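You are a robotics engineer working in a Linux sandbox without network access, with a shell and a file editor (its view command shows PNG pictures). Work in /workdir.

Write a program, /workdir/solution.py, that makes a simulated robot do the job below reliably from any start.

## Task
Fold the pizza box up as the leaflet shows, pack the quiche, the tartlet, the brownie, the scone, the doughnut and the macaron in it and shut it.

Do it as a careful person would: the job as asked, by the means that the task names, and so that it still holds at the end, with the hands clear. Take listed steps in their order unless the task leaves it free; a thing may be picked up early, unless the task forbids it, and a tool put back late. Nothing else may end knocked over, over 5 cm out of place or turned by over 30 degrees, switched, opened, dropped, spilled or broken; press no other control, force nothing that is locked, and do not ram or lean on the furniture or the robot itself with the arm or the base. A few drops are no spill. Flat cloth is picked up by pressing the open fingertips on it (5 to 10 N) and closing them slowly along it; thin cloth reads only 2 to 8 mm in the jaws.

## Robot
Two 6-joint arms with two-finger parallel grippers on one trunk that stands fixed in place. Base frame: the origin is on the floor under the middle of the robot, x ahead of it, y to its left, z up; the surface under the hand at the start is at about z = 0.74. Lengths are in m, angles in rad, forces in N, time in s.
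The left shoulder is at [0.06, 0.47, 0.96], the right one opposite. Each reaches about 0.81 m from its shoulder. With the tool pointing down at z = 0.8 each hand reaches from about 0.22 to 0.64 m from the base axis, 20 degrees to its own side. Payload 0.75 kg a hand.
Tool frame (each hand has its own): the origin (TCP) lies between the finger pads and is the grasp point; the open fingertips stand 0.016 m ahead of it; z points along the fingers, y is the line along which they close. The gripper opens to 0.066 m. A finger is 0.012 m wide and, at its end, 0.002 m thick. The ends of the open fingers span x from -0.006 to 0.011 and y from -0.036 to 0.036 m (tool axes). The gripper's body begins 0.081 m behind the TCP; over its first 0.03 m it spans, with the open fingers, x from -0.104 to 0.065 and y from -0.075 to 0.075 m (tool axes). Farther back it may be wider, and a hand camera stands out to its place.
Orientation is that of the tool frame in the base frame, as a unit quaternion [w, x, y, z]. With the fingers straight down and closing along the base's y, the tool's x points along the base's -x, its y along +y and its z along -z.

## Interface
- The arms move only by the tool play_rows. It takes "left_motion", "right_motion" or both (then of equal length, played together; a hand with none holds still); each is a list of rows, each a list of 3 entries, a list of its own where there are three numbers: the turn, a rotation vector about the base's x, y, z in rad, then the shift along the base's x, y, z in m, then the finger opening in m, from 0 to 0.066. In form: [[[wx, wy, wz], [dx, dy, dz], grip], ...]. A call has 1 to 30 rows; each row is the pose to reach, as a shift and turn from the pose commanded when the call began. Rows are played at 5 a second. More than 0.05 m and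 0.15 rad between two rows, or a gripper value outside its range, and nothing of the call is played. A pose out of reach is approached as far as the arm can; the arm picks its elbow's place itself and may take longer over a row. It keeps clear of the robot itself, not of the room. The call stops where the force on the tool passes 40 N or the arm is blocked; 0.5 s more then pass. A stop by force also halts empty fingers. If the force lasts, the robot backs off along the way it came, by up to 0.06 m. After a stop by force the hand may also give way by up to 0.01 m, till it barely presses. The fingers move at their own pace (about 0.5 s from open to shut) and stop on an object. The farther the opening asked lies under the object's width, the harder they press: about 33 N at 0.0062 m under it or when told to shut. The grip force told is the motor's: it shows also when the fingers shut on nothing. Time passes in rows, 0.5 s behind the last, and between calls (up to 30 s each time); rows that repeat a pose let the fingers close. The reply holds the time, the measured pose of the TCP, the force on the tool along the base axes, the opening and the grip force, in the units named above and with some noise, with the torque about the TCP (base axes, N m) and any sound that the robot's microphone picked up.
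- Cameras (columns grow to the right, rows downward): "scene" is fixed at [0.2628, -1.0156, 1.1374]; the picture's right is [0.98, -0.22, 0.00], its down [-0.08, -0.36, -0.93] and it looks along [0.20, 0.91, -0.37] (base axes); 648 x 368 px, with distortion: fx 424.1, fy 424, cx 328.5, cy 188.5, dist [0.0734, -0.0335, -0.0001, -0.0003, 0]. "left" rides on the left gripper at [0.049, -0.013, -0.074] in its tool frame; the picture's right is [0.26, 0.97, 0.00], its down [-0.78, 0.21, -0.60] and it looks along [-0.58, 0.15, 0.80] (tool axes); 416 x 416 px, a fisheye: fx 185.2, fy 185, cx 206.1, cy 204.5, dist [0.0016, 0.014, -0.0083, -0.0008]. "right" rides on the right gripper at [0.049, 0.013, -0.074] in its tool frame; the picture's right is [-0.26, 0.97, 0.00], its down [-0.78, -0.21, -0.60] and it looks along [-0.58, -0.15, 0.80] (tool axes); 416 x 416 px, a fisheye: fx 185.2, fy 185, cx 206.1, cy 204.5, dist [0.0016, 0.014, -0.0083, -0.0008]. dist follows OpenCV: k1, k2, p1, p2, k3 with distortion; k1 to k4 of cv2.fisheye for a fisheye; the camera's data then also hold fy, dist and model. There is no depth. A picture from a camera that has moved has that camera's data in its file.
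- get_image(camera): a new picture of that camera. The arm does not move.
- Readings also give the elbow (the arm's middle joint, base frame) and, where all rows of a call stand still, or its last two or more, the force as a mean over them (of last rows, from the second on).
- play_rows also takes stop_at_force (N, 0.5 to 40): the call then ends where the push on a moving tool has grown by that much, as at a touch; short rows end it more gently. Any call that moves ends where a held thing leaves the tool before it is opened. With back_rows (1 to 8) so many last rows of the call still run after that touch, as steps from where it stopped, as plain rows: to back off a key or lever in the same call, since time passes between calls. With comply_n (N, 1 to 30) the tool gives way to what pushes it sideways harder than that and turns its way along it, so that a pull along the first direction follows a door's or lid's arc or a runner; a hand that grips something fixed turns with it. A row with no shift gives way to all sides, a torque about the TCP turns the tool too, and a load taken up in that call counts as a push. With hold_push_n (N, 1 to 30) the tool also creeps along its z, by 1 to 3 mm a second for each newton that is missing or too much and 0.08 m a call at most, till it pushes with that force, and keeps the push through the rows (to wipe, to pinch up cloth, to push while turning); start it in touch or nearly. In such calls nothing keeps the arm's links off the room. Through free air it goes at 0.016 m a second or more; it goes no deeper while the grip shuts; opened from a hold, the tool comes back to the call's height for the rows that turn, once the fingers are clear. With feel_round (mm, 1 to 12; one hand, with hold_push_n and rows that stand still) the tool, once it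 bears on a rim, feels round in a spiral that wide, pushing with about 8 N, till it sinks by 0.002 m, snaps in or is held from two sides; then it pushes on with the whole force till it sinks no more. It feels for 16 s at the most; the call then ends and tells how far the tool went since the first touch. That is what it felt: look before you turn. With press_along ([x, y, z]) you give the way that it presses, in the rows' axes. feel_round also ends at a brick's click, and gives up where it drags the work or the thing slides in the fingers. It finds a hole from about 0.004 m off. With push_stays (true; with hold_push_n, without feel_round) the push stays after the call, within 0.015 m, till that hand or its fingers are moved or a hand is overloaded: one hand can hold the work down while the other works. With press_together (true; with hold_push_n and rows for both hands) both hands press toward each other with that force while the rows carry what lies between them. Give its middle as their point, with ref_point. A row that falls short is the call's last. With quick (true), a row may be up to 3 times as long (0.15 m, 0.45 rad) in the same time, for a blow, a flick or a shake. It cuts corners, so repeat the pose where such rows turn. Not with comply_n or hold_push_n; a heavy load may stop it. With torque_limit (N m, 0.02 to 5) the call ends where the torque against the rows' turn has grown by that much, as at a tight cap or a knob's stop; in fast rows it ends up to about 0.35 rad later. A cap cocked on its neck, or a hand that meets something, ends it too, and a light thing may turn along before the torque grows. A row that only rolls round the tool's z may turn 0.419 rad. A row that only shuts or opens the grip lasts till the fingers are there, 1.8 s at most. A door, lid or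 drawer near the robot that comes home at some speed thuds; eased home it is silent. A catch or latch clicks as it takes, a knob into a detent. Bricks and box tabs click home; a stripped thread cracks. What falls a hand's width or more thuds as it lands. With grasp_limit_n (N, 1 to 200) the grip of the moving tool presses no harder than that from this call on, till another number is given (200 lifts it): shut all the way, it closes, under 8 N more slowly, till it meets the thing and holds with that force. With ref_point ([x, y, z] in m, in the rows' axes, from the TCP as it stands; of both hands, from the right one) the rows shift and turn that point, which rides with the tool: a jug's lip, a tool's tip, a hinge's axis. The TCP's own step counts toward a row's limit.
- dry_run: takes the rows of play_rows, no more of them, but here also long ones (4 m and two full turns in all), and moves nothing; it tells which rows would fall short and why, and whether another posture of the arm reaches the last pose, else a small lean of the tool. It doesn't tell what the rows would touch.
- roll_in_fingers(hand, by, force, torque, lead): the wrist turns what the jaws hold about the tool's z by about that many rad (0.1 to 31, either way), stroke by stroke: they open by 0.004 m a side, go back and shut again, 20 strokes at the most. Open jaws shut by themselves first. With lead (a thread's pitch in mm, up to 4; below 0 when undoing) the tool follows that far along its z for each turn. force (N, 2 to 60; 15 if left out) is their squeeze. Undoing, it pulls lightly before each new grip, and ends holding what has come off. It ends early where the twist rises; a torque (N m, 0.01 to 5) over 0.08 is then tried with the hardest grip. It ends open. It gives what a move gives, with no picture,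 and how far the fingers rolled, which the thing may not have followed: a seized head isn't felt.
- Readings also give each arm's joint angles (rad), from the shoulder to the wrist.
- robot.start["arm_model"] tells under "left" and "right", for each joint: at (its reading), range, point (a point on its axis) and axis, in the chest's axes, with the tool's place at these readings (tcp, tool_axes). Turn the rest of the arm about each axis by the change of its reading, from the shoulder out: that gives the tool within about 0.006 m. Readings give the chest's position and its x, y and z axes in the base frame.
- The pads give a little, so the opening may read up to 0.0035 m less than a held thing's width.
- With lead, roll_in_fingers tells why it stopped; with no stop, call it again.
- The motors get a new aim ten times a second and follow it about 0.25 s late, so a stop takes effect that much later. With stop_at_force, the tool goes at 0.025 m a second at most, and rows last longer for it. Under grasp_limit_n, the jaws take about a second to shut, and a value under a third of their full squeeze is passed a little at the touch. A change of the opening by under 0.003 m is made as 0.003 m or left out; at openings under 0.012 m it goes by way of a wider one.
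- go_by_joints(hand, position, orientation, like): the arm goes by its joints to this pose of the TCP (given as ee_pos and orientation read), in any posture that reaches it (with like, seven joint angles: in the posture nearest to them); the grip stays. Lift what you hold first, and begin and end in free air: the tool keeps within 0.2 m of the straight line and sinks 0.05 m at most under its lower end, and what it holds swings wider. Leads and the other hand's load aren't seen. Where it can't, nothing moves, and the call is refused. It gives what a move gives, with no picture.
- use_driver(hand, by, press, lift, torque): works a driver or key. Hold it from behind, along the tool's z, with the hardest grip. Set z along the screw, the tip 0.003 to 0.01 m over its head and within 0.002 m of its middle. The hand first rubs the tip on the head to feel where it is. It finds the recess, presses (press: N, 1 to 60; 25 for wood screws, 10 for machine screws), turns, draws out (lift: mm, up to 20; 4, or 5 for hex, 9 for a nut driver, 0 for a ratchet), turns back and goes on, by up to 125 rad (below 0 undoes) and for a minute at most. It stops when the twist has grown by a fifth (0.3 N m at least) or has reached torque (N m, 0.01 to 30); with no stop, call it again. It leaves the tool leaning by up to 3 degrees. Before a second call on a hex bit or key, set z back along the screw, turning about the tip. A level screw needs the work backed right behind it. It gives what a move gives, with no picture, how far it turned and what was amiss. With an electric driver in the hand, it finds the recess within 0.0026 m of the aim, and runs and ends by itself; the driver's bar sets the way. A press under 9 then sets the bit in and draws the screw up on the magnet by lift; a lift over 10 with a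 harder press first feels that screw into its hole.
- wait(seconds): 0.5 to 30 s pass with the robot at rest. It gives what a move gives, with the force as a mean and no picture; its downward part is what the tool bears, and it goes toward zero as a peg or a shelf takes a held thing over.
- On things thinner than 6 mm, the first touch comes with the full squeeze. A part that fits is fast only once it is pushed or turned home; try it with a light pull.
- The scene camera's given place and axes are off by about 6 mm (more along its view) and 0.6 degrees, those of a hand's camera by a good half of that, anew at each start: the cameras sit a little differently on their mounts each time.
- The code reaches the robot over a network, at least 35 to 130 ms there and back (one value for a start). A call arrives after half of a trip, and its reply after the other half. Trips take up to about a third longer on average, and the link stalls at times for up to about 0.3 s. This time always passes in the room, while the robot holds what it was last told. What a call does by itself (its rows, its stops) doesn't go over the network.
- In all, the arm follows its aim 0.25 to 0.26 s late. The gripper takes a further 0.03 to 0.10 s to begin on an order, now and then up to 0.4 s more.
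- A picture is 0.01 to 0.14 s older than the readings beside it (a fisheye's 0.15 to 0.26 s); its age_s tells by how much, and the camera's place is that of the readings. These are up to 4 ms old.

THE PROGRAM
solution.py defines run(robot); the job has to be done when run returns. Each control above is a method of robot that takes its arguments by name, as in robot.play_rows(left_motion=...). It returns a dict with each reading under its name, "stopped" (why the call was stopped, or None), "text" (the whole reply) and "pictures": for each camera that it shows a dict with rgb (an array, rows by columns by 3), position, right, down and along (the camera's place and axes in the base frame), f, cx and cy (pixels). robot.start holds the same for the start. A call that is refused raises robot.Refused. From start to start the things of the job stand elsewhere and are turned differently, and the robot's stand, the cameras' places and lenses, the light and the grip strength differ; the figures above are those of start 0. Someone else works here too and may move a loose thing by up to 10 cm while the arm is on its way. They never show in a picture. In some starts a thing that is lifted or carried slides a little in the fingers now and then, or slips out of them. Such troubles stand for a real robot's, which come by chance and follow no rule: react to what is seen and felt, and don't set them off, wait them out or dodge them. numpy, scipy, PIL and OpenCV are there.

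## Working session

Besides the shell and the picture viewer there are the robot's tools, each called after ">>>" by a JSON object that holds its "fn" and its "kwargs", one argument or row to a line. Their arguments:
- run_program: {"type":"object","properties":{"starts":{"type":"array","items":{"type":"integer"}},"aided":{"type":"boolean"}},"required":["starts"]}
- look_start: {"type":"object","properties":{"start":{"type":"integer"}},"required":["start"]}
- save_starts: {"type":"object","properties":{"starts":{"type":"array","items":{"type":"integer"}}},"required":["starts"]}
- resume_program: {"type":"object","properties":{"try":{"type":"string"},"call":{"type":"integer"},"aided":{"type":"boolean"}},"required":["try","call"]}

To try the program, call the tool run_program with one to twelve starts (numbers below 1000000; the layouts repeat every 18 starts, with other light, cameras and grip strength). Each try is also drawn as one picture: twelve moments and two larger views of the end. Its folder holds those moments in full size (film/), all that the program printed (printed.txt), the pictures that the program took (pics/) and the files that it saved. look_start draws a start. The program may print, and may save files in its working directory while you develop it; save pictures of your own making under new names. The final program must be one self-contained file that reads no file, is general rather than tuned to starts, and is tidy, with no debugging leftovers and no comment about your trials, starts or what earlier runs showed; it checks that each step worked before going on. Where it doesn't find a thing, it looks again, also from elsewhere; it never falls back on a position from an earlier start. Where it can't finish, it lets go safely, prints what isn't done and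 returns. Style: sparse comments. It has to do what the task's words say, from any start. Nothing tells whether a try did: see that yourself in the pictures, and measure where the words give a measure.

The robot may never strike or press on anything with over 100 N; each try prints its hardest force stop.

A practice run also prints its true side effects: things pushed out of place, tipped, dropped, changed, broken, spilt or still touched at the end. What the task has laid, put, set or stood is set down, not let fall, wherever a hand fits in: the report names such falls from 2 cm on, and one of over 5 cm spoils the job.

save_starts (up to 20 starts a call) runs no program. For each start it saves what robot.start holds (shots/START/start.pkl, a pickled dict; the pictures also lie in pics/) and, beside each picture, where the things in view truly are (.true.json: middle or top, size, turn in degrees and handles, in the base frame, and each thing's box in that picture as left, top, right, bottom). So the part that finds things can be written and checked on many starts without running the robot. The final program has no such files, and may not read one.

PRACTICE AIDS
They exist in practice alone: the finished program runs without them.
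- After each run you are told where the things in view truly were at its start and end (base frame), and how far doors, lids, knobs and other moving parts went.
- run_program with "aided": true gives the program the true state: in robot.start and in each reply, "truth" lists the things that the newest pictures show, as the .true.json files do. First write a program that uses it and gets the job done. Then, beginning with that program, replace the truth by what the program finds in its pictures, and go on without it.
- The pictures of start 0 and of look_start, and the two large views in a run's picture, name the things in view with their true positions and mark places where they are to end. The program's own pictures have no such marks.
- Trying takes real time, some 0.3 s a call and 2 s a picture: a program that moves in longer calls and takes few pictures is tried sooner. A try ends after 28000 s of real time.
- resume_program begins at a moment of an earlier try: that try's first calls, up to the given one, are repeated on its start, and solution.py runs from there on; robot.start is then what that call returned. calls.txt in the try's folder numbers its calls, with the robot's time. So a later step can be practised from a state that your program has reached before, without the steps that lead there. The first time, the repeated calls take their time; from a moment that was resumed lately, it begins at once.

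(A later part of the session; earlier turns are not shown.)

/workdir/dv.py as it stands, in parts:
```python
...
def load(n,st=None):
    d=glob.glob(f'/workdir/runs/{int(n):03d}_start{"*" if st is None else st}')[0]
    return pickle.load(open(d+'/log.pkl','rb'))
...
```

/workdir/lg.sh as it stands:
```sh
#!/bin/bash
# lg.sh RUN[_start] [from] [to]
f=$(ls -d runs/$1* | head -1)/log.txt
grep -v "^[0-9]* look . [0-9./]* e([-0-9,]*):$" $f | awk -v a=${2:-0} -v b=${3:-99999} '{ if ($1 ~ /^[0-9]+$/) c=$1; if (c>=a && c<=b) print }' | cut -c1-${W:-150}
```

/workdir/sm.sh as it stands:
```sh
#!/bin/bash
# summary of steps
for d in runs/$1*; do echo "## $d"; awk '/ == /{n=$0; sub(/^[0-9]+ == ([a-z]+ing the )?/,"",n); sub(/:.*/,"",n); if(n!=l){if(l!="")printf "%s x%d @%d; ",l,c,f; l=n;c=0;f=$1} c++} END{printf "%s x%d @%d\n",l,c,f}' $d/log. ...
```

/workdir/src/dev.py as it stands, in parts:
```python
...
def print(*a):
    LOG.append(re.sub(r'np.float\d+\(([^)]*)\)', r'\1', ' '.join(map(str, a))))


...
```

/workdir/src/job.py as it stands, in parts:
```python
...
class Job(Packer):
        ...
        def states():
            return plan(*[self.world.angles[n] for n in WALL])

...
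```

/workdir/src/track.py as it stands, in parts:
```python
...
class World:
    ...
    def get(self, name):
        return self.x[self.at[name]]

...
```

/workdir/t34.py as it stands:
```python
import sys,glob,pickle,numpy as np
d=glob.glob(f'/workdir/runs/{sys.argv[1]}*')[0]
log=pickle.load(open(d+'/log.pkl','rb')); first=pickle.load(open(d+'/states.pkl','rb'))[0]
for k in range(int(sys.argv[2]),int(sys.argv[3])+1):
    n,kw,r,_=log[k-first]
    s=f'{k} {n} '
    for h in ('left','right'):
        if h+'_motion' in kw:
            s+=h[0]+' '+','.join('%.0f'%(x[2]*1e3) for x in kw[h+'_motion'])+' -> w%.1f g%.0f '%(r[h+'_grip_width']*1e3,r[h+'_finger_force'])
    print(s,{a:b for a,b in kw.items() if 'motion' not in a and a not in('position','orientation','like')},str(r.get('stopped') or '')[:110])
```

>>> {"fn": "run_program", "kwargs": {
  "starts": [1,0,14,8],
  "aided": true
}}

```text
start 1: the program ran to its end; ended at 1486 s after 939 calls; force stops 0; side effects: tartbox on the floor; picture: runs/097_start1/film.png
truly, at the start (base frame, m): pizza box middle [0.509, -0.207, 0.741], turned -167.0 degrees; quiche middle [0.398, 0.144, 0.759], turned -12.0 degrees; pizza box inside top [0.51, -0.208, 0.743], turned -167.0 degrees; tartlet middle [0.478, 0.127, 0.759], turned -12.0 degrees; brownie middle [0.415, 0.224, 0.76], turned -12.0 degrees; scone middle [0.495, 0.207, 0.763], turned -12.0 degrees; doughnut middle [0.433, 0.304, 0.761], turned -12.0 degrees; macaron middle [0.513, 0.287, 0.761], turned -12.0 degrees; pastry board middle [0.455, 0.216, 0.745], turned -12.0 degrees; pizza box right front ear middle [0.362, -0.11, 0.741], turned to -0.0 degrees (shut 90.0, open 0.0); pizza box right side middle [0.391, -0.234, 0.741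], turned to 0.0 degrees (shut 90.0, open 0.0); pizza box inner wall middle [0.468, -0.028, 0.741], turned to 0.0 degrees (shut 90.0, open 0.0); pizza box wall top middle [0.474, -0.055, 0.741], turned to -0.0 degrees (shut 90.0, open 0.0); pizza box front wall middle [0.48, -0.083, 0.741], turned to -0.0 degrees (shut 90.0, open 0.0); pizza box right back ear middle [0.42, -0.357, 0.741], turned to 0.0 degrees (shut 90.0, open 0.0)
truly, at the end (base frame, m): pizza box inside top [0.395, 0.002, 0.003], turned 180.0 degrees; pastry board middle [0.455, 0.213, 0.745], turned -13.0 degrees
truly, parts that move: pizza box right front ear turns from 90 (shut) to 0 (open) degrees: -0 at the start, -8 to 172 on the way, 89.6 at the end; pizza box right side turns from 90 (shut) to 0 (open) degrees: 0 at the start, 0 to 138.4 on the way, 89.6 at the end; pizza box inner wall turns from 90 (shut) to 0 (open) degrees: 0 at the start, 0 to 109.8 on the way, 89.9 at the end; pizza box wall top turns from 90 (shut) to 0 (open) degrees: -0 at the start, -0.3 to 98.5 on the way, 89.8 at the end; pizza box front wall turns from 90 (shut) to 0 (open) degrees: -0 at the start, -0 to 91.2 on the way, 89.5 at the end; pizza box right back ear turns from 90 (shut) to 0 (open) degrees: 0 at the start, -8 to 172 on the way, 89.4 at the end; pizza box back wall turns from 90 (shut) to 0 (open) degrees: -0 at the start, -3 to 90.5 on the way, 87.6 at the end; pizza box left side turns from 90 (shut) to 0 (open) degrees: 0 at the start, 0 to 140.5 on the way, 89.6 at the end
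939 calls, cpu 185
shutting the lid: the box is not seen
looking again: the box is not found
looking again: the box is not found
LEFT ['shutting the lid']

start 0: the program ran to its end; ended at 1226 s after 771 calls; force stops 0; side effects: none; picture: runs/097_start0/film.png
truly, at the start (base frame, m): pizza box middle [0.435, -0.171, 0.741], turned 179.0 degrees; quiche middle [0.557, 0.168, 0.759], turned -24.0 degrees; pizza box inside top [0.435, -0.173, 0.743], turned 179.0 degrees; tartlet middle [0.632, 0.135, 0.759], turned -24.0 degrees; brownie middle [0.59, 0.243, 0.76], turned -24.0 degrees; scone middle [0.665, 0.21, 0.763], turned -24.0 degrees; doughnut middle [0.622, 0.318, 0.761], turned -24.0 degrees; macaron middle [0.697, 0.286, 0.761], turned -24.0 degrees; pizza box right front ear middle [0.316, -0.042, 0.741], turned to -0.0 degrees (shut 90.0, open 0.0); pizza box right side middle [0.313, -0.169, 0.741], turned to 0.0 degrees (shut 90.0, open 0.0); pizza box front wall middle [0.437, -0.045, 0.741], turned to -0.0 degrees (shut 90.0, open 0.0); pizza box wall top middle [0.438, -0.016, 0.741], turned to -0.0 degrees (shut 90.0, open 0.0); pizza box inner wall middle [0.438, 0.012, 0.741], turned to 0.0 degrees (shut 90.0, open 0.0); pastry board middle [0.627, 0.227, 0.745], turned -24.0 degrees; pizza box right back ear middle [0.311, -0.295, 0.741], turned to 0.0 degrees (shut 90.0, open 0.0); pizza box left front ear middle [0.559, -0.046, 0.741], turned to -0.0 degrees (shut 90.0, open 0.0)
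truly, at the end (base frame, m): pizza box inside top [0.349, -0.048, 0.743], turned -179.0 degrees; pizza box back wall middle [0.35, -0.149, 0.767], turned to 87.6 degrees (shut 90.0, open 0.0); pizza box lid middle [0.349, -0.053, 0.788], turned to 94.3 degrees (shut 90.0, open 0.0); pizza box wall top middle [0.348, 0.052, 0.792], turned to 90.1 degrees (shut 90.0, open 0.0); pizza box right lid wing middle [0.256, -0.052, 0.768], turned to 88.9 degrees (shut 90.0, open 0.0); pizza box right front ear middle [0.28, 0.051, 0.767], turned to 89.6 degrees (shut 90.0, open 0.0); pizza box right side middle [0.252, -0.047, 0.767], turned to 89.6 degrees (shut 90.0, open 0.0); pizza box front wall middle [0.348, 0.055, 0.767], turned to 89.4 degrees (shut 90.0, open 0.0); pizza box inner wall middle [0.348, 0.048, 0.767], turned to 89.1 degrees (shut 90.0, open 0.0); pizza box lid flap middle [0.348, 0.044, 0.764], turned to 85.4 degrees (shut 90.0, open 0.0); pizza box left side middle [0.445, -0.045, 0.767], turned to 89.6 degrees (shut 90.0, open 0.0); pastry board middle [0.627, 0.227, 0.745], turned -24.0 degrees
truly, parts that move: pizza box right front ear turns from 90 (shut) to 0 (open) degrees: -0 at the start, -7.9 to 169.9 on the way, 89.6 at the end; pizza box right side turns from 90 (shut) to 0 (open) degrees: 0 at the start, 0 to 138.4 on the way, 89.6 at the end; pizza box front wall turns from 90 (shut) to 0 (open) degrees: -0 at the start, -0.1 to 90.9 on the way, 89.4 at the end; pizza box wall top turns from 90 (shut) to 0 (open) degrees: -0 at the start, -0.2 to 91.6 on the way, 90.1 at the end; pizza box inner wall turns from 90 (shut) to 0 (open) degrees: 0 at the start, 0 to 109.3 on the way, 89.1 at the end; pizza box right back ear turns from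 90 (shut) to 0 (open) degrees: 0 at the start, -7.8 to 170.8 on the way, 89.4 at the end; pizza box left front ear turns from 90 (shut) to 0 (open) degrees: -0 at the start, -2 to 172 on the way, 89.6 at the end; pizza box back wall turns from 90 (shut) to 0 (open) degrees: -0 at the start, -2.2 to 90.5 on the way, 87.6 at the end
solution.py:107: RuntimeWarning: invalid value encountered in arccos
  q1 = lean - np.arccos((UPPER**2 + d * d - FORE**2) / (2 * UPPER * d)) - BEND
solution.py:108: RuntimeWarning: invalid value encountered in arccos
  q2 = np.pi - np.arccos((UPPER**2 + FORE**2 - d * d) / (2 * UPPER * FORE)) + BEND
771 calls, cpu 117
  stop right in row 3 (right hand): the held thing left the tool;
  stop left in row 3 (left hand): the held thing left the tool; 
  doubts {'back ear-': (76, 76), 'side-': (90, 90)}
LEFT []

start 14: the program ran to its end; ended at 1258 s after 783 calls; force stops 1, the hardest at 40 N; side effects: none; picture: runs/097_start14/film.png
truly, at the start (base frame, m): pizza box middle [0.448, -0.256, 0.741], turned 166.0 degrees; quiche middle [0.541, 0.11, 0.759], turned 98.0 degrees; pizza box inside top [0.448, -0.258, 0.743], turned 166.0 degrees; tartlet middle [0.529, 0.192, 0.759], turned 98.0 degrees; brownie middle [0.459, 0.099, 0.76], turned 98.0 degrees; scone middle [0.448, 0.18, 0.763], turned 98.0 degrees; doughnut middle [0.378, 0.087, 0.761], turned 98.0 degrees; macaron middle [0.367, 0.168, 0.761], turned 98.0 degrees; pizza box right front ear middle [0.36, -0.103, 0.741], turned to -0.0 degrees (shut 90.0, open 0.0); pastry board middle [0.454, 0.139, 0.745], turned 98.0 degrees; pizza box right side middle [0.33, -0.227, 0.741], turned to 0.0 degrees (shut 90.0, open 0.0); pizza box front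 wall middle [0.478, -0.133, 0.741], turned to -0.0 degrees (shut 90.0, open 0.0); pizza box wall top middle [0.485, -0.106, 0.741], turned to -0.0 degrees (shut 90.0, open 0.0); pizza box inner wall middle [0.492, -0.078, 0.741], turned to 0.0 degrees (shut 90.0, open 0.0); pizza box right back ear middle [0.3, -0.35, 0.741], turned to 0.0 degrees (shut 90.0, open 0.0); pizza box left front ear middle [0.596, -0.161, 0.741], turned to -0.0 degrees (shut 90.0, open 0.0)
truly, at the end (base frame, m): pizza box inside top [0.346, -0.063, 0.743], turned 179.0 degrees; pizza box right back ear middle [0.275, -0.158, 0.767], turned to 89.4 degrees (shut 90.0, open 0.0); pizza box back wall middle [0.343, -0.164, 0.767], turned to 87.6 degrees (shut 90.0, open 0.0); pizza box lid middle [0.346, -0.068, 0.788], turned to 94.4 degrees (shut 90.0, open 0.0); pizza box right lid wing middle [0.254, -0.063, 0.768], turned to 90.9 degrees (shut 90.0, open 0.0); pizza box right side middle [0.249, -0.059, 0.767], turned to 89.6 degrees (shut 90.0, open 0.0); pastry board middle [0.454, 0.14, 0.745], turned 98.0 degrees; pizza box wall top middle [0.348, 0.038, 0.792], turned to 89.8 degrees (shut 90.0, open 0.0); pizza box right front ear middle [0.28, 0.039, 0.767], turned to 89.6 degrees (shut 90.0, open 0.0); pizza box front wall middle [0.348, 0.041, 0.767], turned to 89.4 degrees (shut 90.0, open 0.0); pizza box inner wall middle [0.348, 0.034, 0.767], turned to 89.4 degrees (shut 90.0, open 0.0); pizza box left lid wing middle [0.438, -0.067, 0.768], turned to 89.9 degrees (shut 90.0, open 0.0); pizza box lid flap middle [0.348, 0.029, 0.764], turned to 85.4 degrees (shut 90.0, open 0.0); pizza box left side middle [0.442, -0.063, 0.767], turned to 89.6 degrees (shut 90.0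, open 0.0)
truly, parts that move: pizza box right front ear turns from 90 (shut) to 0 (open) degrees: -0 at the start, -6.8 to 172 on the way, 89.6 at the end; pizza box right side turns from 90 (shut) to 0 (open) degrees: 0 at the start, 0 to 137.9 on the way, 89.6 at the end; pizza box front wall turns from 90 (shut) to 0 (open) degrees: -0 at the start, -0 to 90.6 on the way, 89.4 at the end; pizza box wall top turns from 90 (shut) to 0 (open) degrees: -0 at the start, -0.3 to 98.4 on the way, 89.8 at the end; pizza box inner wall turns from 90 (shut) to 0 (open) degrees: 0 at the start, 0 to 110.6 on the way, 89.4 at the end; pizza box right back ear turns from 90 (shut) to 0 (open) degrees: 0 at the start, -6.7 to 172 on the way, 89.4 at the end; pizza box left front ear turns from 90 (shut) to 0 (open) degrees: -0 at the start, -29 to 172 on the way, 89.6 at the end; pizza box back wall turns from 90 (shut) to 0 (open) degrees: -0 at the start, -1.6 to 90.5 on the way, 87.6 at the end
solution.py:107: RuntimeWarning: invalid value encountered in arccos
  q1 = lean - np.arccos((UPPER**2 + d * d - FORE**2) / (2 * UPPER * d)) - BEND
solution.py:108: RuntimeWarning: invalid value encountered in arccos
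  q2 = np.pi - np.arccos((UPPER**2 + FORE**2 - d * d) / (2 * UPPER * FORE)) + BEND
783 calls, cpu 128
  doubts {'side-': (87, 87), 'front ear-': (78, 78)}
  touch 3
  stop left in row 3 (left hand): the held thing left the tool; 
LEFT []

start 8: the program ran to its end; ended at 2716 s after 1731 calls; force stops 0; side effects: none; picture: runs/097_start8/film.png
truly, at the start (base frame, m): pizza box middle [0.327, -0.091, 0.741], turned -168.0 degrees; quiche middle [0.392, 0.179, 0.759], turned -23.0 degrees; pizza box inside top [0.328, -0.093, 0.743], turned -168.0 degrees; tartlet middle [0.468, 0.147, 0.759], turned -23.0 degrees; brownie middle [0.424, 0.254, 0.76], turned -23.0 degrees; scone middle [0.5, 0.222, 0.763], turned -23.0 degrees; doughnut middle [0.456, 0.33, 0.761], turned -23.0 degrees; macaron middle [0.532, 0.298, 0.761], turned -23.0 degrees; pizza box left side middle [0.446, -0.067, 0.741], turned to 0.0 degrees (shut 90.0, open 0.0); pizza box front wall middle [0.302, 0.033, 0.741], turned to -0.0 degrees (shut 90.0, open 0.0); pizza box wall top middle [0.296, 0.061, 0.741], turned to -0.0 degrees (shut 90.0, open 0.0); pizza box left front ear middle [0.421, 0.058, 0.741], turned to -0.0 degrees (shut 90.0, open 0.0); pizza box inner wall middle [0.29, 0.088, 0.741], turned to 0.0 degrees (shut 90.0, open 0.0); pizza box right side middle [0.208, -0.116, 0.741], turned to 0.0 degrees (shut 90.0, open 0.0); pizza box back wall middle [0.353, -0.215, 0.741], turned to -0.0 degrees (shut 90.0, open 0.0); pizza box right front ear middle [0.182, 0.009, 0.741], turned to -0.0 degrees (shut 90.0, open 0.0)
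truly, at the end (base frame, m): pizza box middle [0.35, -0.044, 0.741], turned 179.0 degrees; pizza box inside top [0.35, -0.046, 0.743], turned 179.0 degrees; pizza box right back ear middle [0.28, -0.142, 0.767], turned to 89.5 degrees (shut 90.0, open 0.0); pizza box back wall middle [0.348, -0.147, 0.767], turned to 87.6 degrees (shut 90.0, open 0.0); pastry board middle [0.462, 0.238, 0.745], turned -23.0 degrees; pizza box lid middle [0.35, -0.052, 0.788], turned to 94.3 degrees (shut 90.0, open 0.0); pizza box wall top middle [0.351, 0.054, 0.791], turned to 91.3 degrees (shut 90.0, open 0.0); pizza box right front ear middle [0.284, 0.055, 0.767], turned to 89.6 degrees (shut 90.0, open 0.0); pizza box right lid wing middle [0.258, -0.047, 0.768], turned to 92.4 degrees (shut 90.0, open 0.0); pizza box front wall middle [0.351, 0.057, 0.767], turned to 89.4 degrees (shut 90.0, open 0.0); pizza box right side middle [0.253, -0.043, 0.767], turned to 89.6 degrees (shut 90.0, open 0.0); pizza box inner wall middle [0.351, 0.05, 0.767], turned to 87.9 degrees (shut 90.0, open 0.0); pizza box lid flap middle [0.351, 0.046, 0.764], turned to 85.4 degrees (shut 90.0, open 0.0); pizza box left side middle [0.446, -0.046, 0.767], turned to 89.6 degrees (shut 90.0, open 0.0)
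truly, parts that move: pizza box left side turns from 90 (shut) to 0 (open) degrees: 0 at the start, 0 to 136.6 on the way, 89.6 at the end; pizza box front wall turns from 90 (shut) to 0 (open) degrees: -0 at the start, -0 to 91.2 on the way, 89.4 at the end; pizza box wall top turns from 90 (shut) to 0 (open) degrees: -0 at the start, -0.2 to 98.6 on the way, 91.3 at the end; pizza box left front ear turns from 90 (shut) to 0 (open) degrees: -0 at the start, -6.2 to 172 on the way, 89.6 at the end; pizza box inner wall turns from 90 (shut) to 0 (open) degrees: 0 at the start, 0 to 107.9 on the way, 87.9 at the end; pizza box right side turns from 90 (shut) to 0 (open) degrees: 0 at the start, 0 to 139.6 on the way, 89.6 at the end; pizza box back wall turns from 90 (shut) to 0 (open) degrees: -0 at the start, -1.3 to 90.5 on the way, 87.6 at the end; pizza box right front ear turns from 90 (shut) to 0 (open) degrees: -0 at the start, -10.4 to 172 on the way, 89.6 at the end
1731 calls, cpu 102
  doubts {'side-': (89, 89)}
  touch 3
packing the doughnut: it has moved
LEFT []
```

```bash
cd /workdir; ./sm.sh 097; python3 t42.py 097
```

```text
## runs/097_start0
box x1 @0; side- x4 @0; side+ x5 @91; back ear- x1 @193; back ear+ x1 @220; front ear+ x1 @240; front ear- x1 @265; front wall x2 @290; flap x2 @402; wing- x3 @444; wing+ x5 @498; back x1 @599; quiche x1 @631; tartlet x1 @645; brownie x1 @658; scone x1 @672; doughnut x1 @686; macaron x1 @700; lid x1 @714
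      1 LEFT []
9
## runs/097_start1
box x1 @0; side- x4 @0; side+ x4 @97; back ear- x1 @175; back ear+ x1 @202; front ear+ x1 @224; front ear- x1 @250; front wall x2 @275; flap x2 @453; wing- x3 @497; wing+ x4 @551; back x1 @632; quiche x2 @663; tartlet x1 @693; brownie x1 @705; scone x1 @719; doughnut x1 @731; macaron x1 @743; lid x4 @755
      1 LEFT ['shutting the lid']
      6 locking the front wall: the front wall is not made out
      4 looking again: the box is not found
      1 packing the quiche: it has moved
      1 shutting the lid: the box is not found
      1 shutting the lid: the box is not seen
6
## runs/097_start14
box x1 @0; side- x5 @0; side+ x3 @109; back ear- x1 @174; back ear+ x1 @191; front ear+ x2 @217; front ear- x1 @262; front wall x2 @296; flap x2 @408; wing- x3 @452; wing+ x4 @504; back x1 @588; quiche x2 @620; tartlet x1 @645; brownie x1 @659; scone x1 @671; doughnut x2 @684; macaron x1 @712; lid x1 @725
      1 LEFT []
      1 folding the front ear+: the ear is in the way
      1 folding the side-: stopped in row 2 (right hand): the force on the tool passed its limit at 40 N (the readings
9
## runs/097_start8
box x1 @0; side- x4 @0; side+ x4 @111; back ear- x1 @1176; back ear+ x1 @1203; front ear+ x1 @1223; front ear- x1 @1247; front wall x2 @1273; flap x2 @1387; wing- x3 @1432; wing+ x4 @1484; back x1 @1568; quiche x1 @1598; tartlet x1 @1610; brownie x1 @1624; scone x1 @1636; doughnut x2 @1648; macaron x1 @1666; lid x1 @1678
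      1 LEFT []
      1 packing the doughnut: it has moved
994
## 097_start0
0 side- c/d3a5 4:5/d-4a6 20:22/d-2a8 36:40/d-2a9 52:57/d0a9 =26
30 side- 59:59/d2a14 90:96/d5a14 95:106/d10a14 =57
45 side- 89:88/d1a32 121:116/d-1a31 145:136/d0a29 =80
67 side- 111:92/d-2a49 143:135/d0a47 148:137/d-1a45 =81
91 side+ c/d5a4 4:4/d-2a7 20:20/d-2a8>3 36:37/d-2a9 52:55/d-1a9 =24
115 side+ 57:56/d4a14 88:86/d5a14 92:81/d7a13>11 =42
130 side+ 73:70/d8a19 105:96/d4a22>4 136:124/d4a22 145:128/d2a26>6 =73
145 side+ 104:86/d2a41 135:116/d1a43>3 148:134/d1a44 =79
169 side+ 110:92/d1a48 142:128/d2a48>3 152:135/d1a49>4 =80
402 flap c/d8a9 4:3/d-2a11 20:20/d-2a13>3 36:38/d-1a14 52:55/d-1a15 =24
432 flap 58:56/d2a23 89:100/d10a23 100:109/d8a23 =59
444 wing- c/d4a13 4:4/d-2a13 20:21/d-2a14 36:38/d-1a15 52:55/d0a16 =25
469 wing- 58:55/d5a20 89:82/d3a19 108:82/d4a12>6 =43
485 wing- 80:82/d3a33 111:110/d1a30 143:156/d11a26 165:163/d4a26 =89
498 wing+ c/d5a15>4 4:4/d1a17 20:20/d1a17 36:36/d1a18>3 52:18/d15a19 =18
525 wing+ c/d6a14 11:21/d1a16 27:36/d14a8>13 43:49/d12a10>3 59:64/d10a13 =31
544 wing+ 62:65/d4a23 93:93/d7a20>3 125:119/d3a21 156:152/d4a22 =80
558 wing+ 111:91/d0a45 143:133/d1a43 174:171/d2a41 178:171/d0a44>6 =83
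579 wing+ 114:88/d0a43 146:138/d2a42 177:172/d0a40 =100
## 097_start1
0 side- c/d0a9 4:5/d-3a11 20:22/d-3a12 36:39/d-2a12 52:56/d-1a13 =24
38 side- 57:56/d3a13 89:88/d3a13 92:86/d5a6 =45
52 side- 76:81/d9a21 108:106/d3a21 139:134/d2a19 145:134/d3a16 =76
75 side- 107:86/d0a44 139:131/d2a44 148:137/d-1a44 =82
97 side+ c/d1a9 4:4/d-1a11 20:20/d-1a11>3 36:37/d0a11 52:54/d1a11>3 =24
126 side+ c/d8a9 11:27/d6a11 27:44/d10a10>5 43:58/d12a11>3 59:73/d11a12>3 =38
143 side+ 68:77/d8a22 99:108/d10a21 131:132/d3a22 145:140/d-1a23 =82
160 side+ 113:91/d2a52 145:131/d1a53>4 148:135/d0a54 =82
453 flap c/d3a14 4:4/d-2a17>3 20:20/d-1a19 36:38/d-1a19 52:54/d0a19 =24
485 flap 60:56/d0a24 92:97/d8a22 100:102/d6a22 =53
497 wing- c/d-2a17 4:6/d-3a18 20:23/d-3a19 36:40/d-2a18 52:57/d-1a18 =25
522 wing- 58:55/d6a17 90:81/d4a15 108:86/d5a12>5 =44
536 wing- 77:79/d6a28 109:105/d2a28 140:135/d2a28 164:163/d3a28 =88
551 wing+ c/d3a16 4:4/d-1a18 20:21/d-1a17 36:36/d0a19>5 52:14/d17a18 =14
578 wing+ c/d3a16 11:19/d0a18 27:36/d1a17 43:53/d3a18>5 59:70/d4a18 =35
598 wing+ 65:67/d8a21 96:96/d8a21 128:124/d4a22 159:153/d2a22 =82
612 wing+ 114:88/d2a43 145:130/d1a42 177:166/d-2a39 =90
## 097_start14
0 side- c/d2a3>3 4:4/d-6a5 20:22/d-5a7>3 36:40/d-3a8 52:57/d-2a8 =25
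29 side- 58:56/d1a14 90:89/d1a14 95:82/d4a3 =44
53 side- 76:84/d7a23 108:109/d3a23 139:135/d1a20 145:137/d1a19 =80
93 side- 111:85/d2a46 142:134/d2a46 148:137/d-1a46 =82
109 side+ c/d2a9 4:4/d-1a11 20:20/d0a12>3 36:37/d0a13 52:54/d1a13 =24
136 side+ c/d10a6 11:28/d6a7 27:45/d7a7 43:62/d7a7 59:80/d10a7 =40
157 side+ 68:75/d9a19 99:107/d10a19 131:132/d4a20 145:146/d3a20 =86
408 flap c/d0a16 4:4/d-3a17 20:21/d-3a20>4 36:39/d-2a20 52:56/d-2a20 =25
439 flap 57:57/d1a24 89:95/d5a24 100:104/d9a17 =55
452 wing- c/d4a14 4:4/d-1a15 20:20/d0a15 36:37/d0a15 52:53/d0a16 =23
476 wing- 56:56/d3a21 88:85/d3a19 103:101/d8a16 =53
491 wing- 85:87/d1a36 116:121/d0a34 148:150/d3a32 168:167/d3a29 =92
504 wing+ c/d3a15 4:5/d0a17 20:21/d0a16 36:37/d1a17>5 52:54/d1a17 =23
531 wing+ c/d8a15 11:27/d4a15 27:42/d14a9>11 43:59/d14a11 59:74/d12a13 =37
550 wing+ 61:67/d8a18 92:108/d17a17 =52
567 wing+ 81:85/d8a30 112:107/d2a30 144:143/d5a30 166:164/d3a32>3 =90
## 097_start8
0 side- c/d3a7 4:4/d-2a7 20:21/d-1a8 36:37/d-1a9 52:54/d0a11 =24
40 side- c/d10a6 =24 c/d5a11 11:29/d5a11 27:44/d13a6 43:60/d13a6 59:73/d13a9>6 =36
64 side- 67:71/d5a18 99:105/d9a16 131:129/d5a15 145:135/d1a15 =78
89 side- 109:86/d1a46 140:133/d1a46 148:138/d-1a46 =83
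111 side+ c/d-1a10 4:4/d-2a14>3 20:21/d-1a14 36:38/d-1a13 52:54/d0a13>3 =24
134 side+ c/d6a5>3 11:27/d0a7 27:44/d13a3>10 43:58/d12a3 59:74/d11a5>3 =38
157 side+ 67:72/d7a19 98:104/d10a17 130:129/d4a19 145:136/d1a22>6 =82
1160 side+ 112:92/d0a52 144:113/d-1a52>8 148:128/d0a52 =82
1387 flap c/d2a14>3 4:3/d-3a15 20:21/d-3a18>4 36:39/d-3a19 52:56/d-1a19 =26
1419 flap 59:56/d4a21 90:98/d10a21 100:106/d8a21 =55
1432 wing- c/d3a13 4:4/d-3a15 20:21/d-3a16 36:38/d-2a17 52:56/d-1a17 =25
1457 wing- 58:57/d2a22 89:90/d3a22 108:107/d9a14 =57
1470 wing- 90:88/d1a35 122:116/d0a35 153:154/d3a34 170:170/d3a32 =93
1484 wing+ c/d1a17 4:4/d0a17 20:20/d0a18 36:36/d0a19>3 52:14/d17a19 =14
1513 wing+ c/d3a17 11:18/d0a17 27:32/d13a10>9 43:48/d11a13>3 59:62/d9a14 =31
1532 wing+ 61:61/d6a20 92:91/d8a18 124:121/d3a22 155:149/d2a22 =79
1547 wing+ 110:90/d0a44 142:135/d2a43 173:172/d4a42 178:172/d0a42 =99
```

```bash
cd /workdir && W=150 ./lg.sh 097_start1 632 830 | sed 's/\[[a-z+-]*~[0-9]* !\] *//g' | grep -v "chose\|see [a-z]* [01]\.[0-9]* (....*750)" | head -90; W=150 ./lg.sh 097_start8 157 175 | head -20;  python3 t34.py 097_start8 168 176
```

```text
632 look r 0.84/194 e(6,1,-0) [w+~90 lead 19]: w+=90 flap=53 box(390,-91,741,-23,t0)
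632 == folding the back:
635 look r 0.79/182 e(9,1,0) :
639 put at [ 0.347 -0.055  0.   ]: box(341,-55,742,-1,t0) r(-0,-0,-1) w40 g0 F(0,0,-2)
640 look r 0.81/195 e(10,6,0) :
645 look l 0.84/290 e(5,5,0) :
649 on wall: l(1,-1,3) w66 g0 F(1,-2,14)
652 look r 0.64/238 e(5,5,1) :
654 gripped: r(1,1,-1) w9 g0 F(-1,0,1)
  doubts {'flap': (52, 52)}
658 look r 0.42/184 0.42/184 0.43/188 e(10,3,-10) [back~11 lead -1]:
663 == packing the quiche:
668 look r 0.73/146 e(6,6,-3) : back=15
672 put at [ 0.347 -0.055  0.   ]: box(342,-63,741,1,t0) r(-1,0,-1) w40 g0 F(-1,-0,-1)
673 look r 0.83/187 e(8,5,-2) :
packing the quiche: it has moved
681 look l 0.92/277 e(4,6,-1) :
681 == packing the quiche:
687 gripped: l(2,-0,1) w48 g4 F(-0,0,-0)
689 look l 0.78/101 e(6,3,-1) :
691 set: l(1,0,1) w48 g5 F(-1,2,2)
693 look l 0.93/114 e(6,5,-1) :
693 see quiche 1.00 (387,-116,743) e(7,3) z752 tilt0
693 == packing the tartlet:
699 gripped: l(2,-0,1) w49 g2 F(2,-1,1)
701 look l 0.89/67 e(5,3,-0) :
703 set: l(2,0,-0) w49 g2 F(-1,4,0)
705 look l 0.90/105 e(5,4,-1) :
705 see tartlet 0.91 (311,-116,743) e(3,4) z752 tilt0
705 == packing the brownie:
713 gripped: lid=-2 l(1,1,2) w41 g5 F(2,-1,-1)
715 look l 0.88/68 e(5,3,-1) :
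717 set: l(2,1,0) w40 g3 F(-3,3,1)
719 look l 0.90/96 e(4,5,-1) :
719 see brownie 0.92 (385,-64,743) e(5,0) z753 tilt0 turn e-1
719 == packing the scone:
725 gripped: l(2,2,0) w39 g0 F(-1,1,4)
727 look l 0.88/57 e(4,5,-0) :
729 set: l(3,0,-2) w38 g4 F(-1,4,2)
731 look l 0.91/81 e(4,3,-0) :
731 see scone 0.97 (311,-71,743) e(4,1) z756 tilt0
731 == packing the doughnut:
737 gripped: l(4,1,-0) w44 g10 F(-2,1,4)
739 look l 0.87/170 e(3,1,-1) :
741 set: l(2,-1,-0) w44 g4 F(-1,1,1)
743 look l 0.94/194 e(4,4,-1) :
743 see doughnut 0.94 (380,-15,743) e(4,2) z754 tilt0
743 == packing the macaron:
749 gripped: l(2,-1,-0) w43 g2 F(-2,1,1)
751 look l 0.94/245 e(2,2,-1) :
753 set: l(1,2,-2) w43 g3 F(-0,0,0)
755 look l 0.92/214 e(3,5,-1) :
755 see macaron 1.00 (306,-4,743) e(3,4) z754 tilt0
755 == shutting the lid:
758 look l 0.94/277 e(3,4,-0) :
763 on wall: l(-0,1,1) w65 g0 F(-0,-0,15)
768 lid 34: lid=3 r(0,-1,0) w0 g19 F(2,-1,-2)
769 lid 69: lid=9 r(1,-2,2) w10 g0 F(-0,-1,-2)
770 lid 109: be+=90 back=90 r(2,-1,0) w66 g0 F(-2,-2,2)
771 lid 126: lid=35 r(3,-3,-1) w65 g0 F(-1,-5,1)
772 lid 143: lid=52 r(2,-0,1) w65 g0 F(-1,-4,1)
774 lid 155: lid=61 box(341,-59,741,0,t0) r(1,1,3) w66 g2 F(-2,-4,5)
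777 look l 0.93/339 e(4,3,1) :
780 on lid: lid=71 l(1,-2,0) w52 g0 F(-2,3,1) r(0,3,2) w66 g0 F(-0,-2,1)
781 step (w47): lid=75 flap=63 l(-2,2,-3) w46 g1 F(2,-2,-1)
782 step (w41): flap=88 l(-2,1,-2) w41 g2 F(2,0,0)
783 step (w35): back=88 flap=111 l(-1,-0,0) w35 g1 F(1,3,0)
784 look l 0.93/227 e(2,3,1) :
785 step (w34): lid=80 flap=113 l(0,-1,0) w35 g2 F(-1,5,2)
786 step (w34): lid=84 l(1,-1,0) w35 g1 F(0,4,2)
787 step (w30): back=87 flap=107 l(2,-1,3) w30 g3 F(-3,7,2)
788 step (w60): lid=85 flap=91 box(342,-52,741,0,t0) l(-2,-2,-2) w60 g1 F(-2,1,2)
789 look l 0.89/188 e(1,6,0) [flap~91 lead 12]:
790 step (w60): flap=88 l(-4,0,-5) w60 g0 F(0,-1,2)
791 step (w60): flap=84 l(-3,0,2) w59 g0 F(-1,6,15)
802 look l 0.89/225 e(5,2,0) [back~89 lead 23] [lid~89 lead 3] [flap~86 lead 3]: lid=94
  doubts {'back': (91, 91), 'wing+': (89, 89), 'back ear-': (83, 83), 'side-': (88, 88)}
807 look r 0.70/219 e(7,2,0) [lid~65 lead -1 !] [flap~86 lead -1]:
807 == shutting the lid:
812 look l 0.68/227 e(6,4,1) :
817 on wall: l(-0,-1,3) w65 g0 F(-1,2,16)
823 lid 155: box(342,-48,741,0,t0) r(1,-1,0) w66 g0 F(-2,-2,1)
  doubts {'wing-': (87, 91), 'lid': (62, 81), 'back': (88, 96)}
826 look l 0.73/311 e(0,7,1) :
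829 on lid: l(1,1,-0) w49 g0 F(-2,3,-1) r(1,1,0) w66 g0 F(-1,-1,0)
830 step (w42): l(-3,-2,-0) w44 g0 F(2,-3,-1)
157 look r 0.85/161 e(0,-3,-0) [s+~36 lead 3]:
157 == folding the side+:
  chose right -1 -0.15 0 cost 0.71 strain 0.15
164 bend 67 r0.37 (w54) a19: s+=72 r(-2,-4,-1) w47 g0 F(1,-0,18)
165 bend 98 r0.73 (w43) a17: s+=104 r(0,0,-0) w33 g0 F(4,2,20)
166 bend 130 r0.87 (w22) a19: s+=129 r(1,-1,-2) w18 g0 F(7,4,18)
  stop right in row 6 (right hand): the held thing left the tool;
  stop right in row 1 (right hand): the held thing left the tool;
  stop right in row 1 (right hand): the held thing left the tool;
  stop right in row 1 (right hand): the held thing left the tool;
  stop right in row 1 (right hand): the held thing left the tool;
  stop right in row 1 (right hand): the held thing left the tool;
  stop right in row 1 (right hand): the held thing left the tool;
  stop right in row 1 (right hand): the held thing left the tool;
  stop right in row 1 (right hand): the held thing left the tool;
  stop right in row 1 (right hand): the held thing left the tool;
  stop right in row 1 (right hand): the held thing left the tool;
  stop right in row 1 (right hand): the held thing left the tool;
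  stop right in row 1 (right hand): the held thing left the tool;
  stop right in row 1 (right hand): the held thing left the tool;
168 play_rows r 12 -> w13.0 g4  {'grasp_limit_n': 20} stopped in row 1 (right hand): the held thing left the tool; the commanded pose is now the measured one
169 play_rows r 12 -> w13.0 g4  {'grasp_limit_n': 20} stopped in row 1 (right hand): the held thing left the tool; the commanded pose is now the measured one
170 play_rows r 12 -> w13.0 g4  {'grasp_limit_n': 20} stopped in row 1 (right hand): the held thing left the tool; the commanded pose is now the measured one
171 play_rows r 12 -> w13.0 g5  {'grasp_limit_n': 20} stopped in row 1 (right hand): the held thing left the tool; the commanded pose is now the measured one
172 play_rows r 12 -> w13.0 g4  {'grasp_limit_n': 20} stopped in row 1 (right hand): the held thing left the tool; the commanded pose is now the measured one
173 play_rows r 12 -> w12.8 g4  {'grasp_limit_n': 20} stopped in row 1 (right hand): the held thing left the tool; the commanded pose is now the measured one
174 play_rows r 12 -> w12.8 g4  {'grasp_limit_n': 20} stopped in row 1 (right hand): the held thing left the tool; the commanded pose is now the measured one
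175 play_rows r 12 -> w13.0 g4  {'grasp_limit_n': 20} stopped in row 1 (right hand): the held thing left the tool; the commanded pose is now the measured one
176 play_rows r 12 -> w12.8 g4  {'grasp_limit_n': 20} stopped in row 1 (right hand): the held thing left the tool; the commanded pose is now the measured one
```

View /workdir/runs/097_start1/film.png

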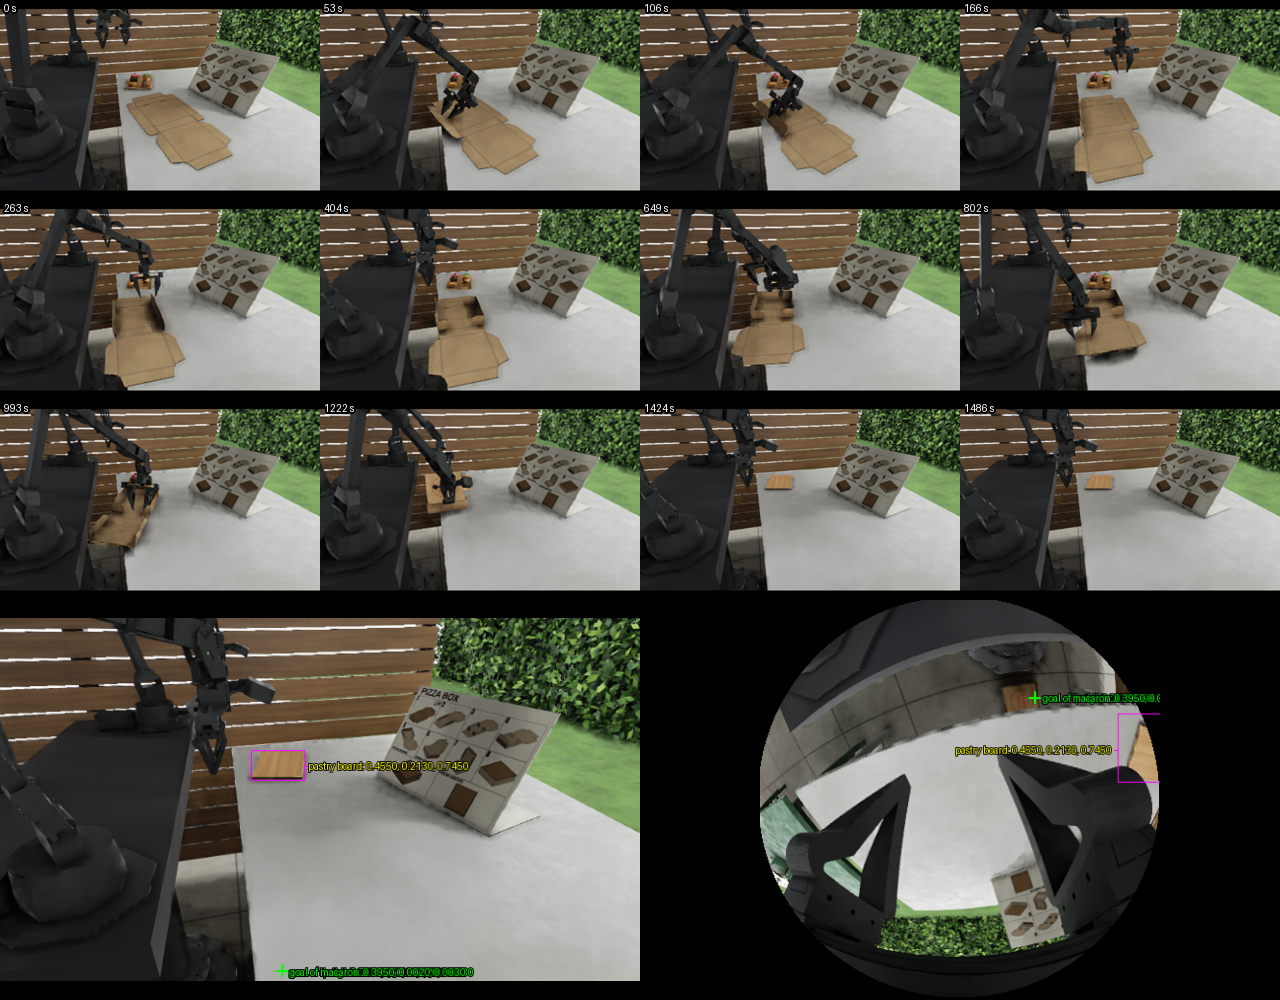

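```bash
cd /workdir && W=170 ./lg.sh 097_start1 325 453 | grep -v "chose\|step\|drag\|rock" | sed 's/ F(.*//' | head -60; sed -n 95,125p src/base.py
```

```text
328 look r 0.81/126 e(4,7,0) [top~42 !]:
332 put at [ 0.377 -0.14  -0.15 ]: box(373,-144,742,-9,t0) r(-0,1,-0) w40 g0
333 look r 0.77/144 e(-0,2,0) [s-~87 !] [top~43 !]:
344 look l 0.86/203 e(4,2,-0): s-=88 box(372,-140,746,-9,t2)
  stop left in row 4 (left hand): the held thing left the tool; 
361 closed: fe+=91 fe-=90 top=74 inner=95 l(-3,-5,3) w16 g20
363 light: l(-1,-1,2) w9 g13
369 look r 0.90/117 e(5,4,-0) [s+~79 !]: s+=88
372 on wall: r(-1,0,-2) w0 g26
376 home: top=89 inner=90 l(-5,7,-14) w30 g0
  wall (149, 91.0, 82.0, 100.0) (93, 71.0, 44.0, 3.0)
387 look l 0.42/324 e(5,3,-1) [s+~83 !] [top~82 !] [inner~100 !]: back=0
locking the front wall: the front wall is not made out
392 look l 0.94/326 e(7,4,-1) [s+~84 !] [top~80 !] [inner~100 !]:
  wall (148, 90.0, 80.0, 100.0) (99, 70.0, 41.0, 3.0)
398 look l 0.44/320 e(5,3,-1) [top~80 !] [inner~100 !]:
locking the front wall: the front wall is not made out
403 look l 0.94/334 e(8,4,-1) [fe+~84 !] [top~77 !] [inner~100 !]:
  wall (152, 90.0, 81.0, 100.0) (100, 70.0, 44.0, 3.0)
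409 look l 0.46/322 e(5,3,-1) [fe+~84 !] [top~81 !] [inner~100 !]:
locking the front wall: the front wall is not made out
414 look l 0.92/334 e(7,4,-1) [fe+~84 !] [top~79 !] [inner~100 !]:
  wall (153, 90.0, 80.0, 100.0) (102, 70.0, 40.0, 3.0)
420 look l 0.46/319 e(6,3,-1) [top~80 !] [inner~100 !]:
locking the front wall: the front wall is not made out
425 look l 0.94/332 e(7,4,-1) [fe+~83 !] [top~77 !] [inner~100 !]:
  wall (155, 92.0, 79.0, 100.0) (94, 53.0, 22.0, 1.0)
431 look l 0.48/324 e(5,4,-0) [top~79 !] [inner~100 !]:
locking the front wall: the front wall is not made out
436 look l 0.91/331 e(7,4,-1) [fe+~83 !] [top~78 !] [inner~100 !]:
  wall (155, 92.0, 81.0, 100.0) (94, 53.0, 22.0, 2.0)
442 look l 0.50/323 e(5,3,-0) [top~81 !] [inner~100 !]:
locking the front wall: the front wall is not made out
447 look l 0.94/333 e(6,4,-1) [fe+~84 !] [top~79 !] [inner~100 !]:
  wall (150, 91.0, 81.0, 100.0) (89, 54.0, 19.0, 1.0)
453 look l 0.52/319 e(6,4,-0) [top~81 !] [inner~100 !]:
453 == folding the flap:


def stretch(hand, T):
    return np.linalg.norm(T[:3, 3] - HAND * T[:3, 2] - SHOULDER[hand])


def ik(hand, T, near=None):
    s = SIGN[hand]
    w = T[:3, 3] - HAND * T[:3, 2] - SHOULDER[hand]
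    d = min(np.linalg.norm(w), UPPER + FORE - 1e-4)
    yaw = np.arctan2(w[1], w[0])
    lean = np.arctan2(np.hypot(w[0], w[1]), w[2])
    q1 = lean - np.arccos((UPPER**2 + d * d - FORE**2) / (2 * UPPER * d)) - BEND
    q2 = np.pi - np.arccos((UPPER**2 + FORE**2 - d * d) / (2 * UPPER * FORE)) + BEND
    M = (rz(yaw) @ ry(q1 + q2 - np.pi / 2)).T @ T[:3, :3] @ ry(-np.pi / 2)
    a, b, c = np.arctan2(M[1, 0], -M[2, 0]), np.arccos(np.clip(M[0, 0], -1, 1)), np.arctan2(M[0, 1], M[0, 2])
    if near is not None and abs(s * a - near[3]) > abs(s * wrap(a + np.pi) - near[3]):
        a, b, c = wrap(a + np.pi), -b, wrap(c + np.pi)
    q = np.array([s * yaw, q1, q2, s * a, b, s * c])
    if near is not None:
        q[5] = near[5] + wrap(q[5] - near[5])
    return q


def rays(cam, uv):
    """Unit rays of pixels, in the camera's axes."""
    x = (np.asarray(uv, float).reshape(-1, 2) - [cam['cx'], cam['cy']]) / [cam['f'], cam['fy']]
    k = cam['dist']
    if cam['model'] == 'fisheye':
        td = np.linalg.norm(x, axis=1)
        t = td.copy()
```

```bash
cd /workdir && grep -h "see quiche\|moved" runs/097_start1/log.txt | cut -c1-90; echo; grep -h "see doughnut\|moved" runs/097_start8/log.txt | cut -c1-90; echo;  grep -h "see doughnut\|see quiche\|moved" runs/097_start14/log.txt | cut -c1-90; W=140 ./lg.sh 097_start14 217 262 | sed 's/ F(.*//' ; cat > t43.py <<'EOF'
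# true moves of pastries and board
import sys,glob,pickle,numpy as np
for d in sorted(glob.glob(f'/workdir/runs/{sys.argv[1]}*')):
    log=pickle.load(open(d+'/log.pkl','rb')); first=pickle.load(open(d+'/states.pkl','rb'))[0]
    last={}; out=[]
    for i,(n,kw,r,_) in enumerate(log):
        for t in r.get('truth',[]):
            if t['name'].startswith('pizza') or t['centre'][2]>0.77: continue
            p=np.array(t['centre'][:2]); k=t['name']
            if k in last and np.linalg.norm(p-last[k][0])>0.0025 and np.linalg.norm(p-last[k][0])<0.11: out.append(f"{last[k][1]}-{i+first} {k[:7]} {np.round((p-last[k][0])*1e3).astype(int).tolist()}")
            last[k]=p,i+first
    print(d.split('/')[-1],'; '.join(out[:14]))
EOF
python3 t43.py 097; python3 t43.py 096
```

```text
663 see quiche 1.00 (395,142,750) e(-3,-2) z759 tilt0
678 see quiche 1.00 (427,164,750) e(5,2) z759 tilt0
packing the quiche: it has moved
684 see quiche 1.00 (428,164,750) e(6,2) z759 tilt0
693 see quiche 1.00 (387,-116,743) e(7,3) z752 tilt0

1598 see doughnut 1.00 (457,324,750) e(1,-6) z761 tilt0
1651 see doughnut 0.99 (470,273,750) e(1,-2) z761 tilt0
packing the doughnut: it has moved
1657 see doughnut 0.97 (469,274,750) e(0,-1) z761 tilt0
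1666 see doughnut 0.92 (385,-10,743) e(2,-1) z754 tilt0

620 see quiche 1.00 (546,106,750) e(5,-4) z759 tilt0
620 see doughnut 1.00 (386,83,750) e(8,-4) z761 tilt0
623 see quiche 1.00 (546,111,750) e(5,1) z759 tilt0
632 see quiche 0.99 (386,-147,743) e(8,-2) z752 tilt0
635 see quiche 1.00 (384,-146,743) e(6,-1) z752 tilt0
645 see quiche 1.00 (388,-137,743) e(7,-2) z752 tilt0
687 see doughnut 0.91 (378,93,750) e(-0,6) z761 tilt0
698 see doughnut 0.92 (387,-41,743) e(5,1) z754 tilt0
701 see doughnut 0.93 (386,-40,743) e(4,2) z754 tilt0
712 see doughnut 0.93 (385,-27,743) e(3,2) z754 tilt0
217 look r 0.74/195 e(-2,0,-1) [be+~83 lead -1]:
217 == folding the front ear+:
  chose right 1 0.45 -0.15 cost 0.78 strain 0.19
  chose left [-0.05  0.19] 0.3 cost 0.05 strain 0.00
222 look l 0.92/162 e(0,-2,-1) [fe+~0 !]:
  touch 4
224 pinned: l(2,-3,4) w0 g22
  doubts {'side+': (85, 85)}
227 look r 0.71/95 e(2,-1,-1) [fe+~0 !]:
231 ear 44: s+=92 fe+=31 r(-8,12,4) w44 g0
folding the front ear+: the ear is in the way
240 look r 0.88/112 e(6,-2,1) [fe+~16 lead 5]: s+=86 fe+=15 box(375,-219,742,1,t0)
240 == folding the front ear+:
  chose right 1 0.3 -0.15 cost 0.63 strain 0.17
  chose left [-0.05  0.19] 0.4 cost 0.10 strain 0.00
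  touch 4
247 pinned: l(2,-0,4) w0 g23
252 ear 44: s+=92 fe+=51 r(-3,4,-2) w44 g0
253 ear 108: fe+=113 r(-2,4,-2) w49 g0
254 ear 172: s+=89 fe+=172 r(-5,4,-0) w10 g10
257 look r 0.95/230 e(1,1,0) [fe+~83 lead 1 !]: s+=86 fe+=90
262 look r 0.86/139 e(1,-1,-0) [fe+~87 lead 4]:
262 == folding the front ear-:
  chose right side- 0 -1 0.0 cost 0.00 strain 0.00
097_start0 651-652 tartlet [-2, -3]; 697-698 brownie [0, -4]; 730-731 doughnu [0, 3]
097_start1 675-676 quiche [24, 18]; 686-687 quiche [4, 1]; 698-699 tartlet [3, 0]; 736-737 doughnu [4, 0]; 741-742 doughnu [-3, 1]; 773-774 macaron [-1, 3]; 787-788 quiche [-1, 4]; 787-788 tartlet [0, 4]; 787-788 brownie [0, 4]; 787-788 scone [-1, 4]; 787-788 doughnu [0, 4]; 787-788 macaron [-1, 5]; 822-823 quiche [0, 4]; 822-823 tartlet [0, 5]
097_start14 625-626 quiche [3, 0]; 639-643 quiche [2, 11]; 664-665 brownie [-4, 0]; 668-669 quiche [0, -3]; 691-692 doughnu [-3, -2]; 706-710 doughnu [1, 14]; 718-719 macaron [-2, -2]; 742-743 brownie [0, 3]; 742-743 scone [0, 3]; 761-762 quiche [0, 6]; 761-762 tartlet [0, 7]; 761-762 brownie [0, 7]; 761-762 scone [0, 6]; 761-762 doughnu [-1, 7]
097_start8 1648-1649 doughnu [12, -51]; 1649-1650 doughnu [1, -4]; 1694-1695 quiche [0, 5]; 1694-1695 tartlet [0, 5]; 1694-1695 brownie [-1, 6]; 1694-1695 scone [0, 5]; 1694-1695 doughnu [-1, 5]; 1694-1695 macaron [0, 5]; 1709-1710 quiche [0, 3]; 1709-1710 brownie [0, 3]; 1709-1710 scone [0, 3]; 1709-1710 doughnu [0, 3]; 1709-1710 macaron [0, 3]
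096_start1 
096_start5 737-738 tartlet [3, 1]; 750-751 brownie [3, 3]; 854-855 macaron [0, 3]
096_start6 684-685 brownie [0, -3]; 711-712 doughnu [0, -3]; 750-751 tartlet [-1, 3]; 750-751 macaron [0, 3]; 767-768 quiche [0, 7]; 767-768 tartlet [0, 7]; 767-768 brownie [0, 7]; 767-768 scone [0, 7]; 767-768 doughnu [0, 7]; 767-768 macaron [0, 7]; 769-770 quiche [-3, 9]; 769-770 tartlet [-3, 8]; 769-770 brownie [-3, 9]; 769-770 scone [-3, 9]
096_start9 690-691 quiche [5, 3]; 691-695 quiche [-8, 18]; 702-703 tartlet [3, 3]; 720-721 quiche [2, -6]; 721-722 brownie [-5, 1]; 743-744 doughnu [-1, -3]; 782-783 quiche [0, 5]; 782-783 tartlet [0, 5]; 782-783 brownie [0, 5]; 782-783 scone [0, 5]; 782-783 doughnu [0, 6]; 782-783 macaron [0, 5]; 800-801 macaron [0, 3]
```

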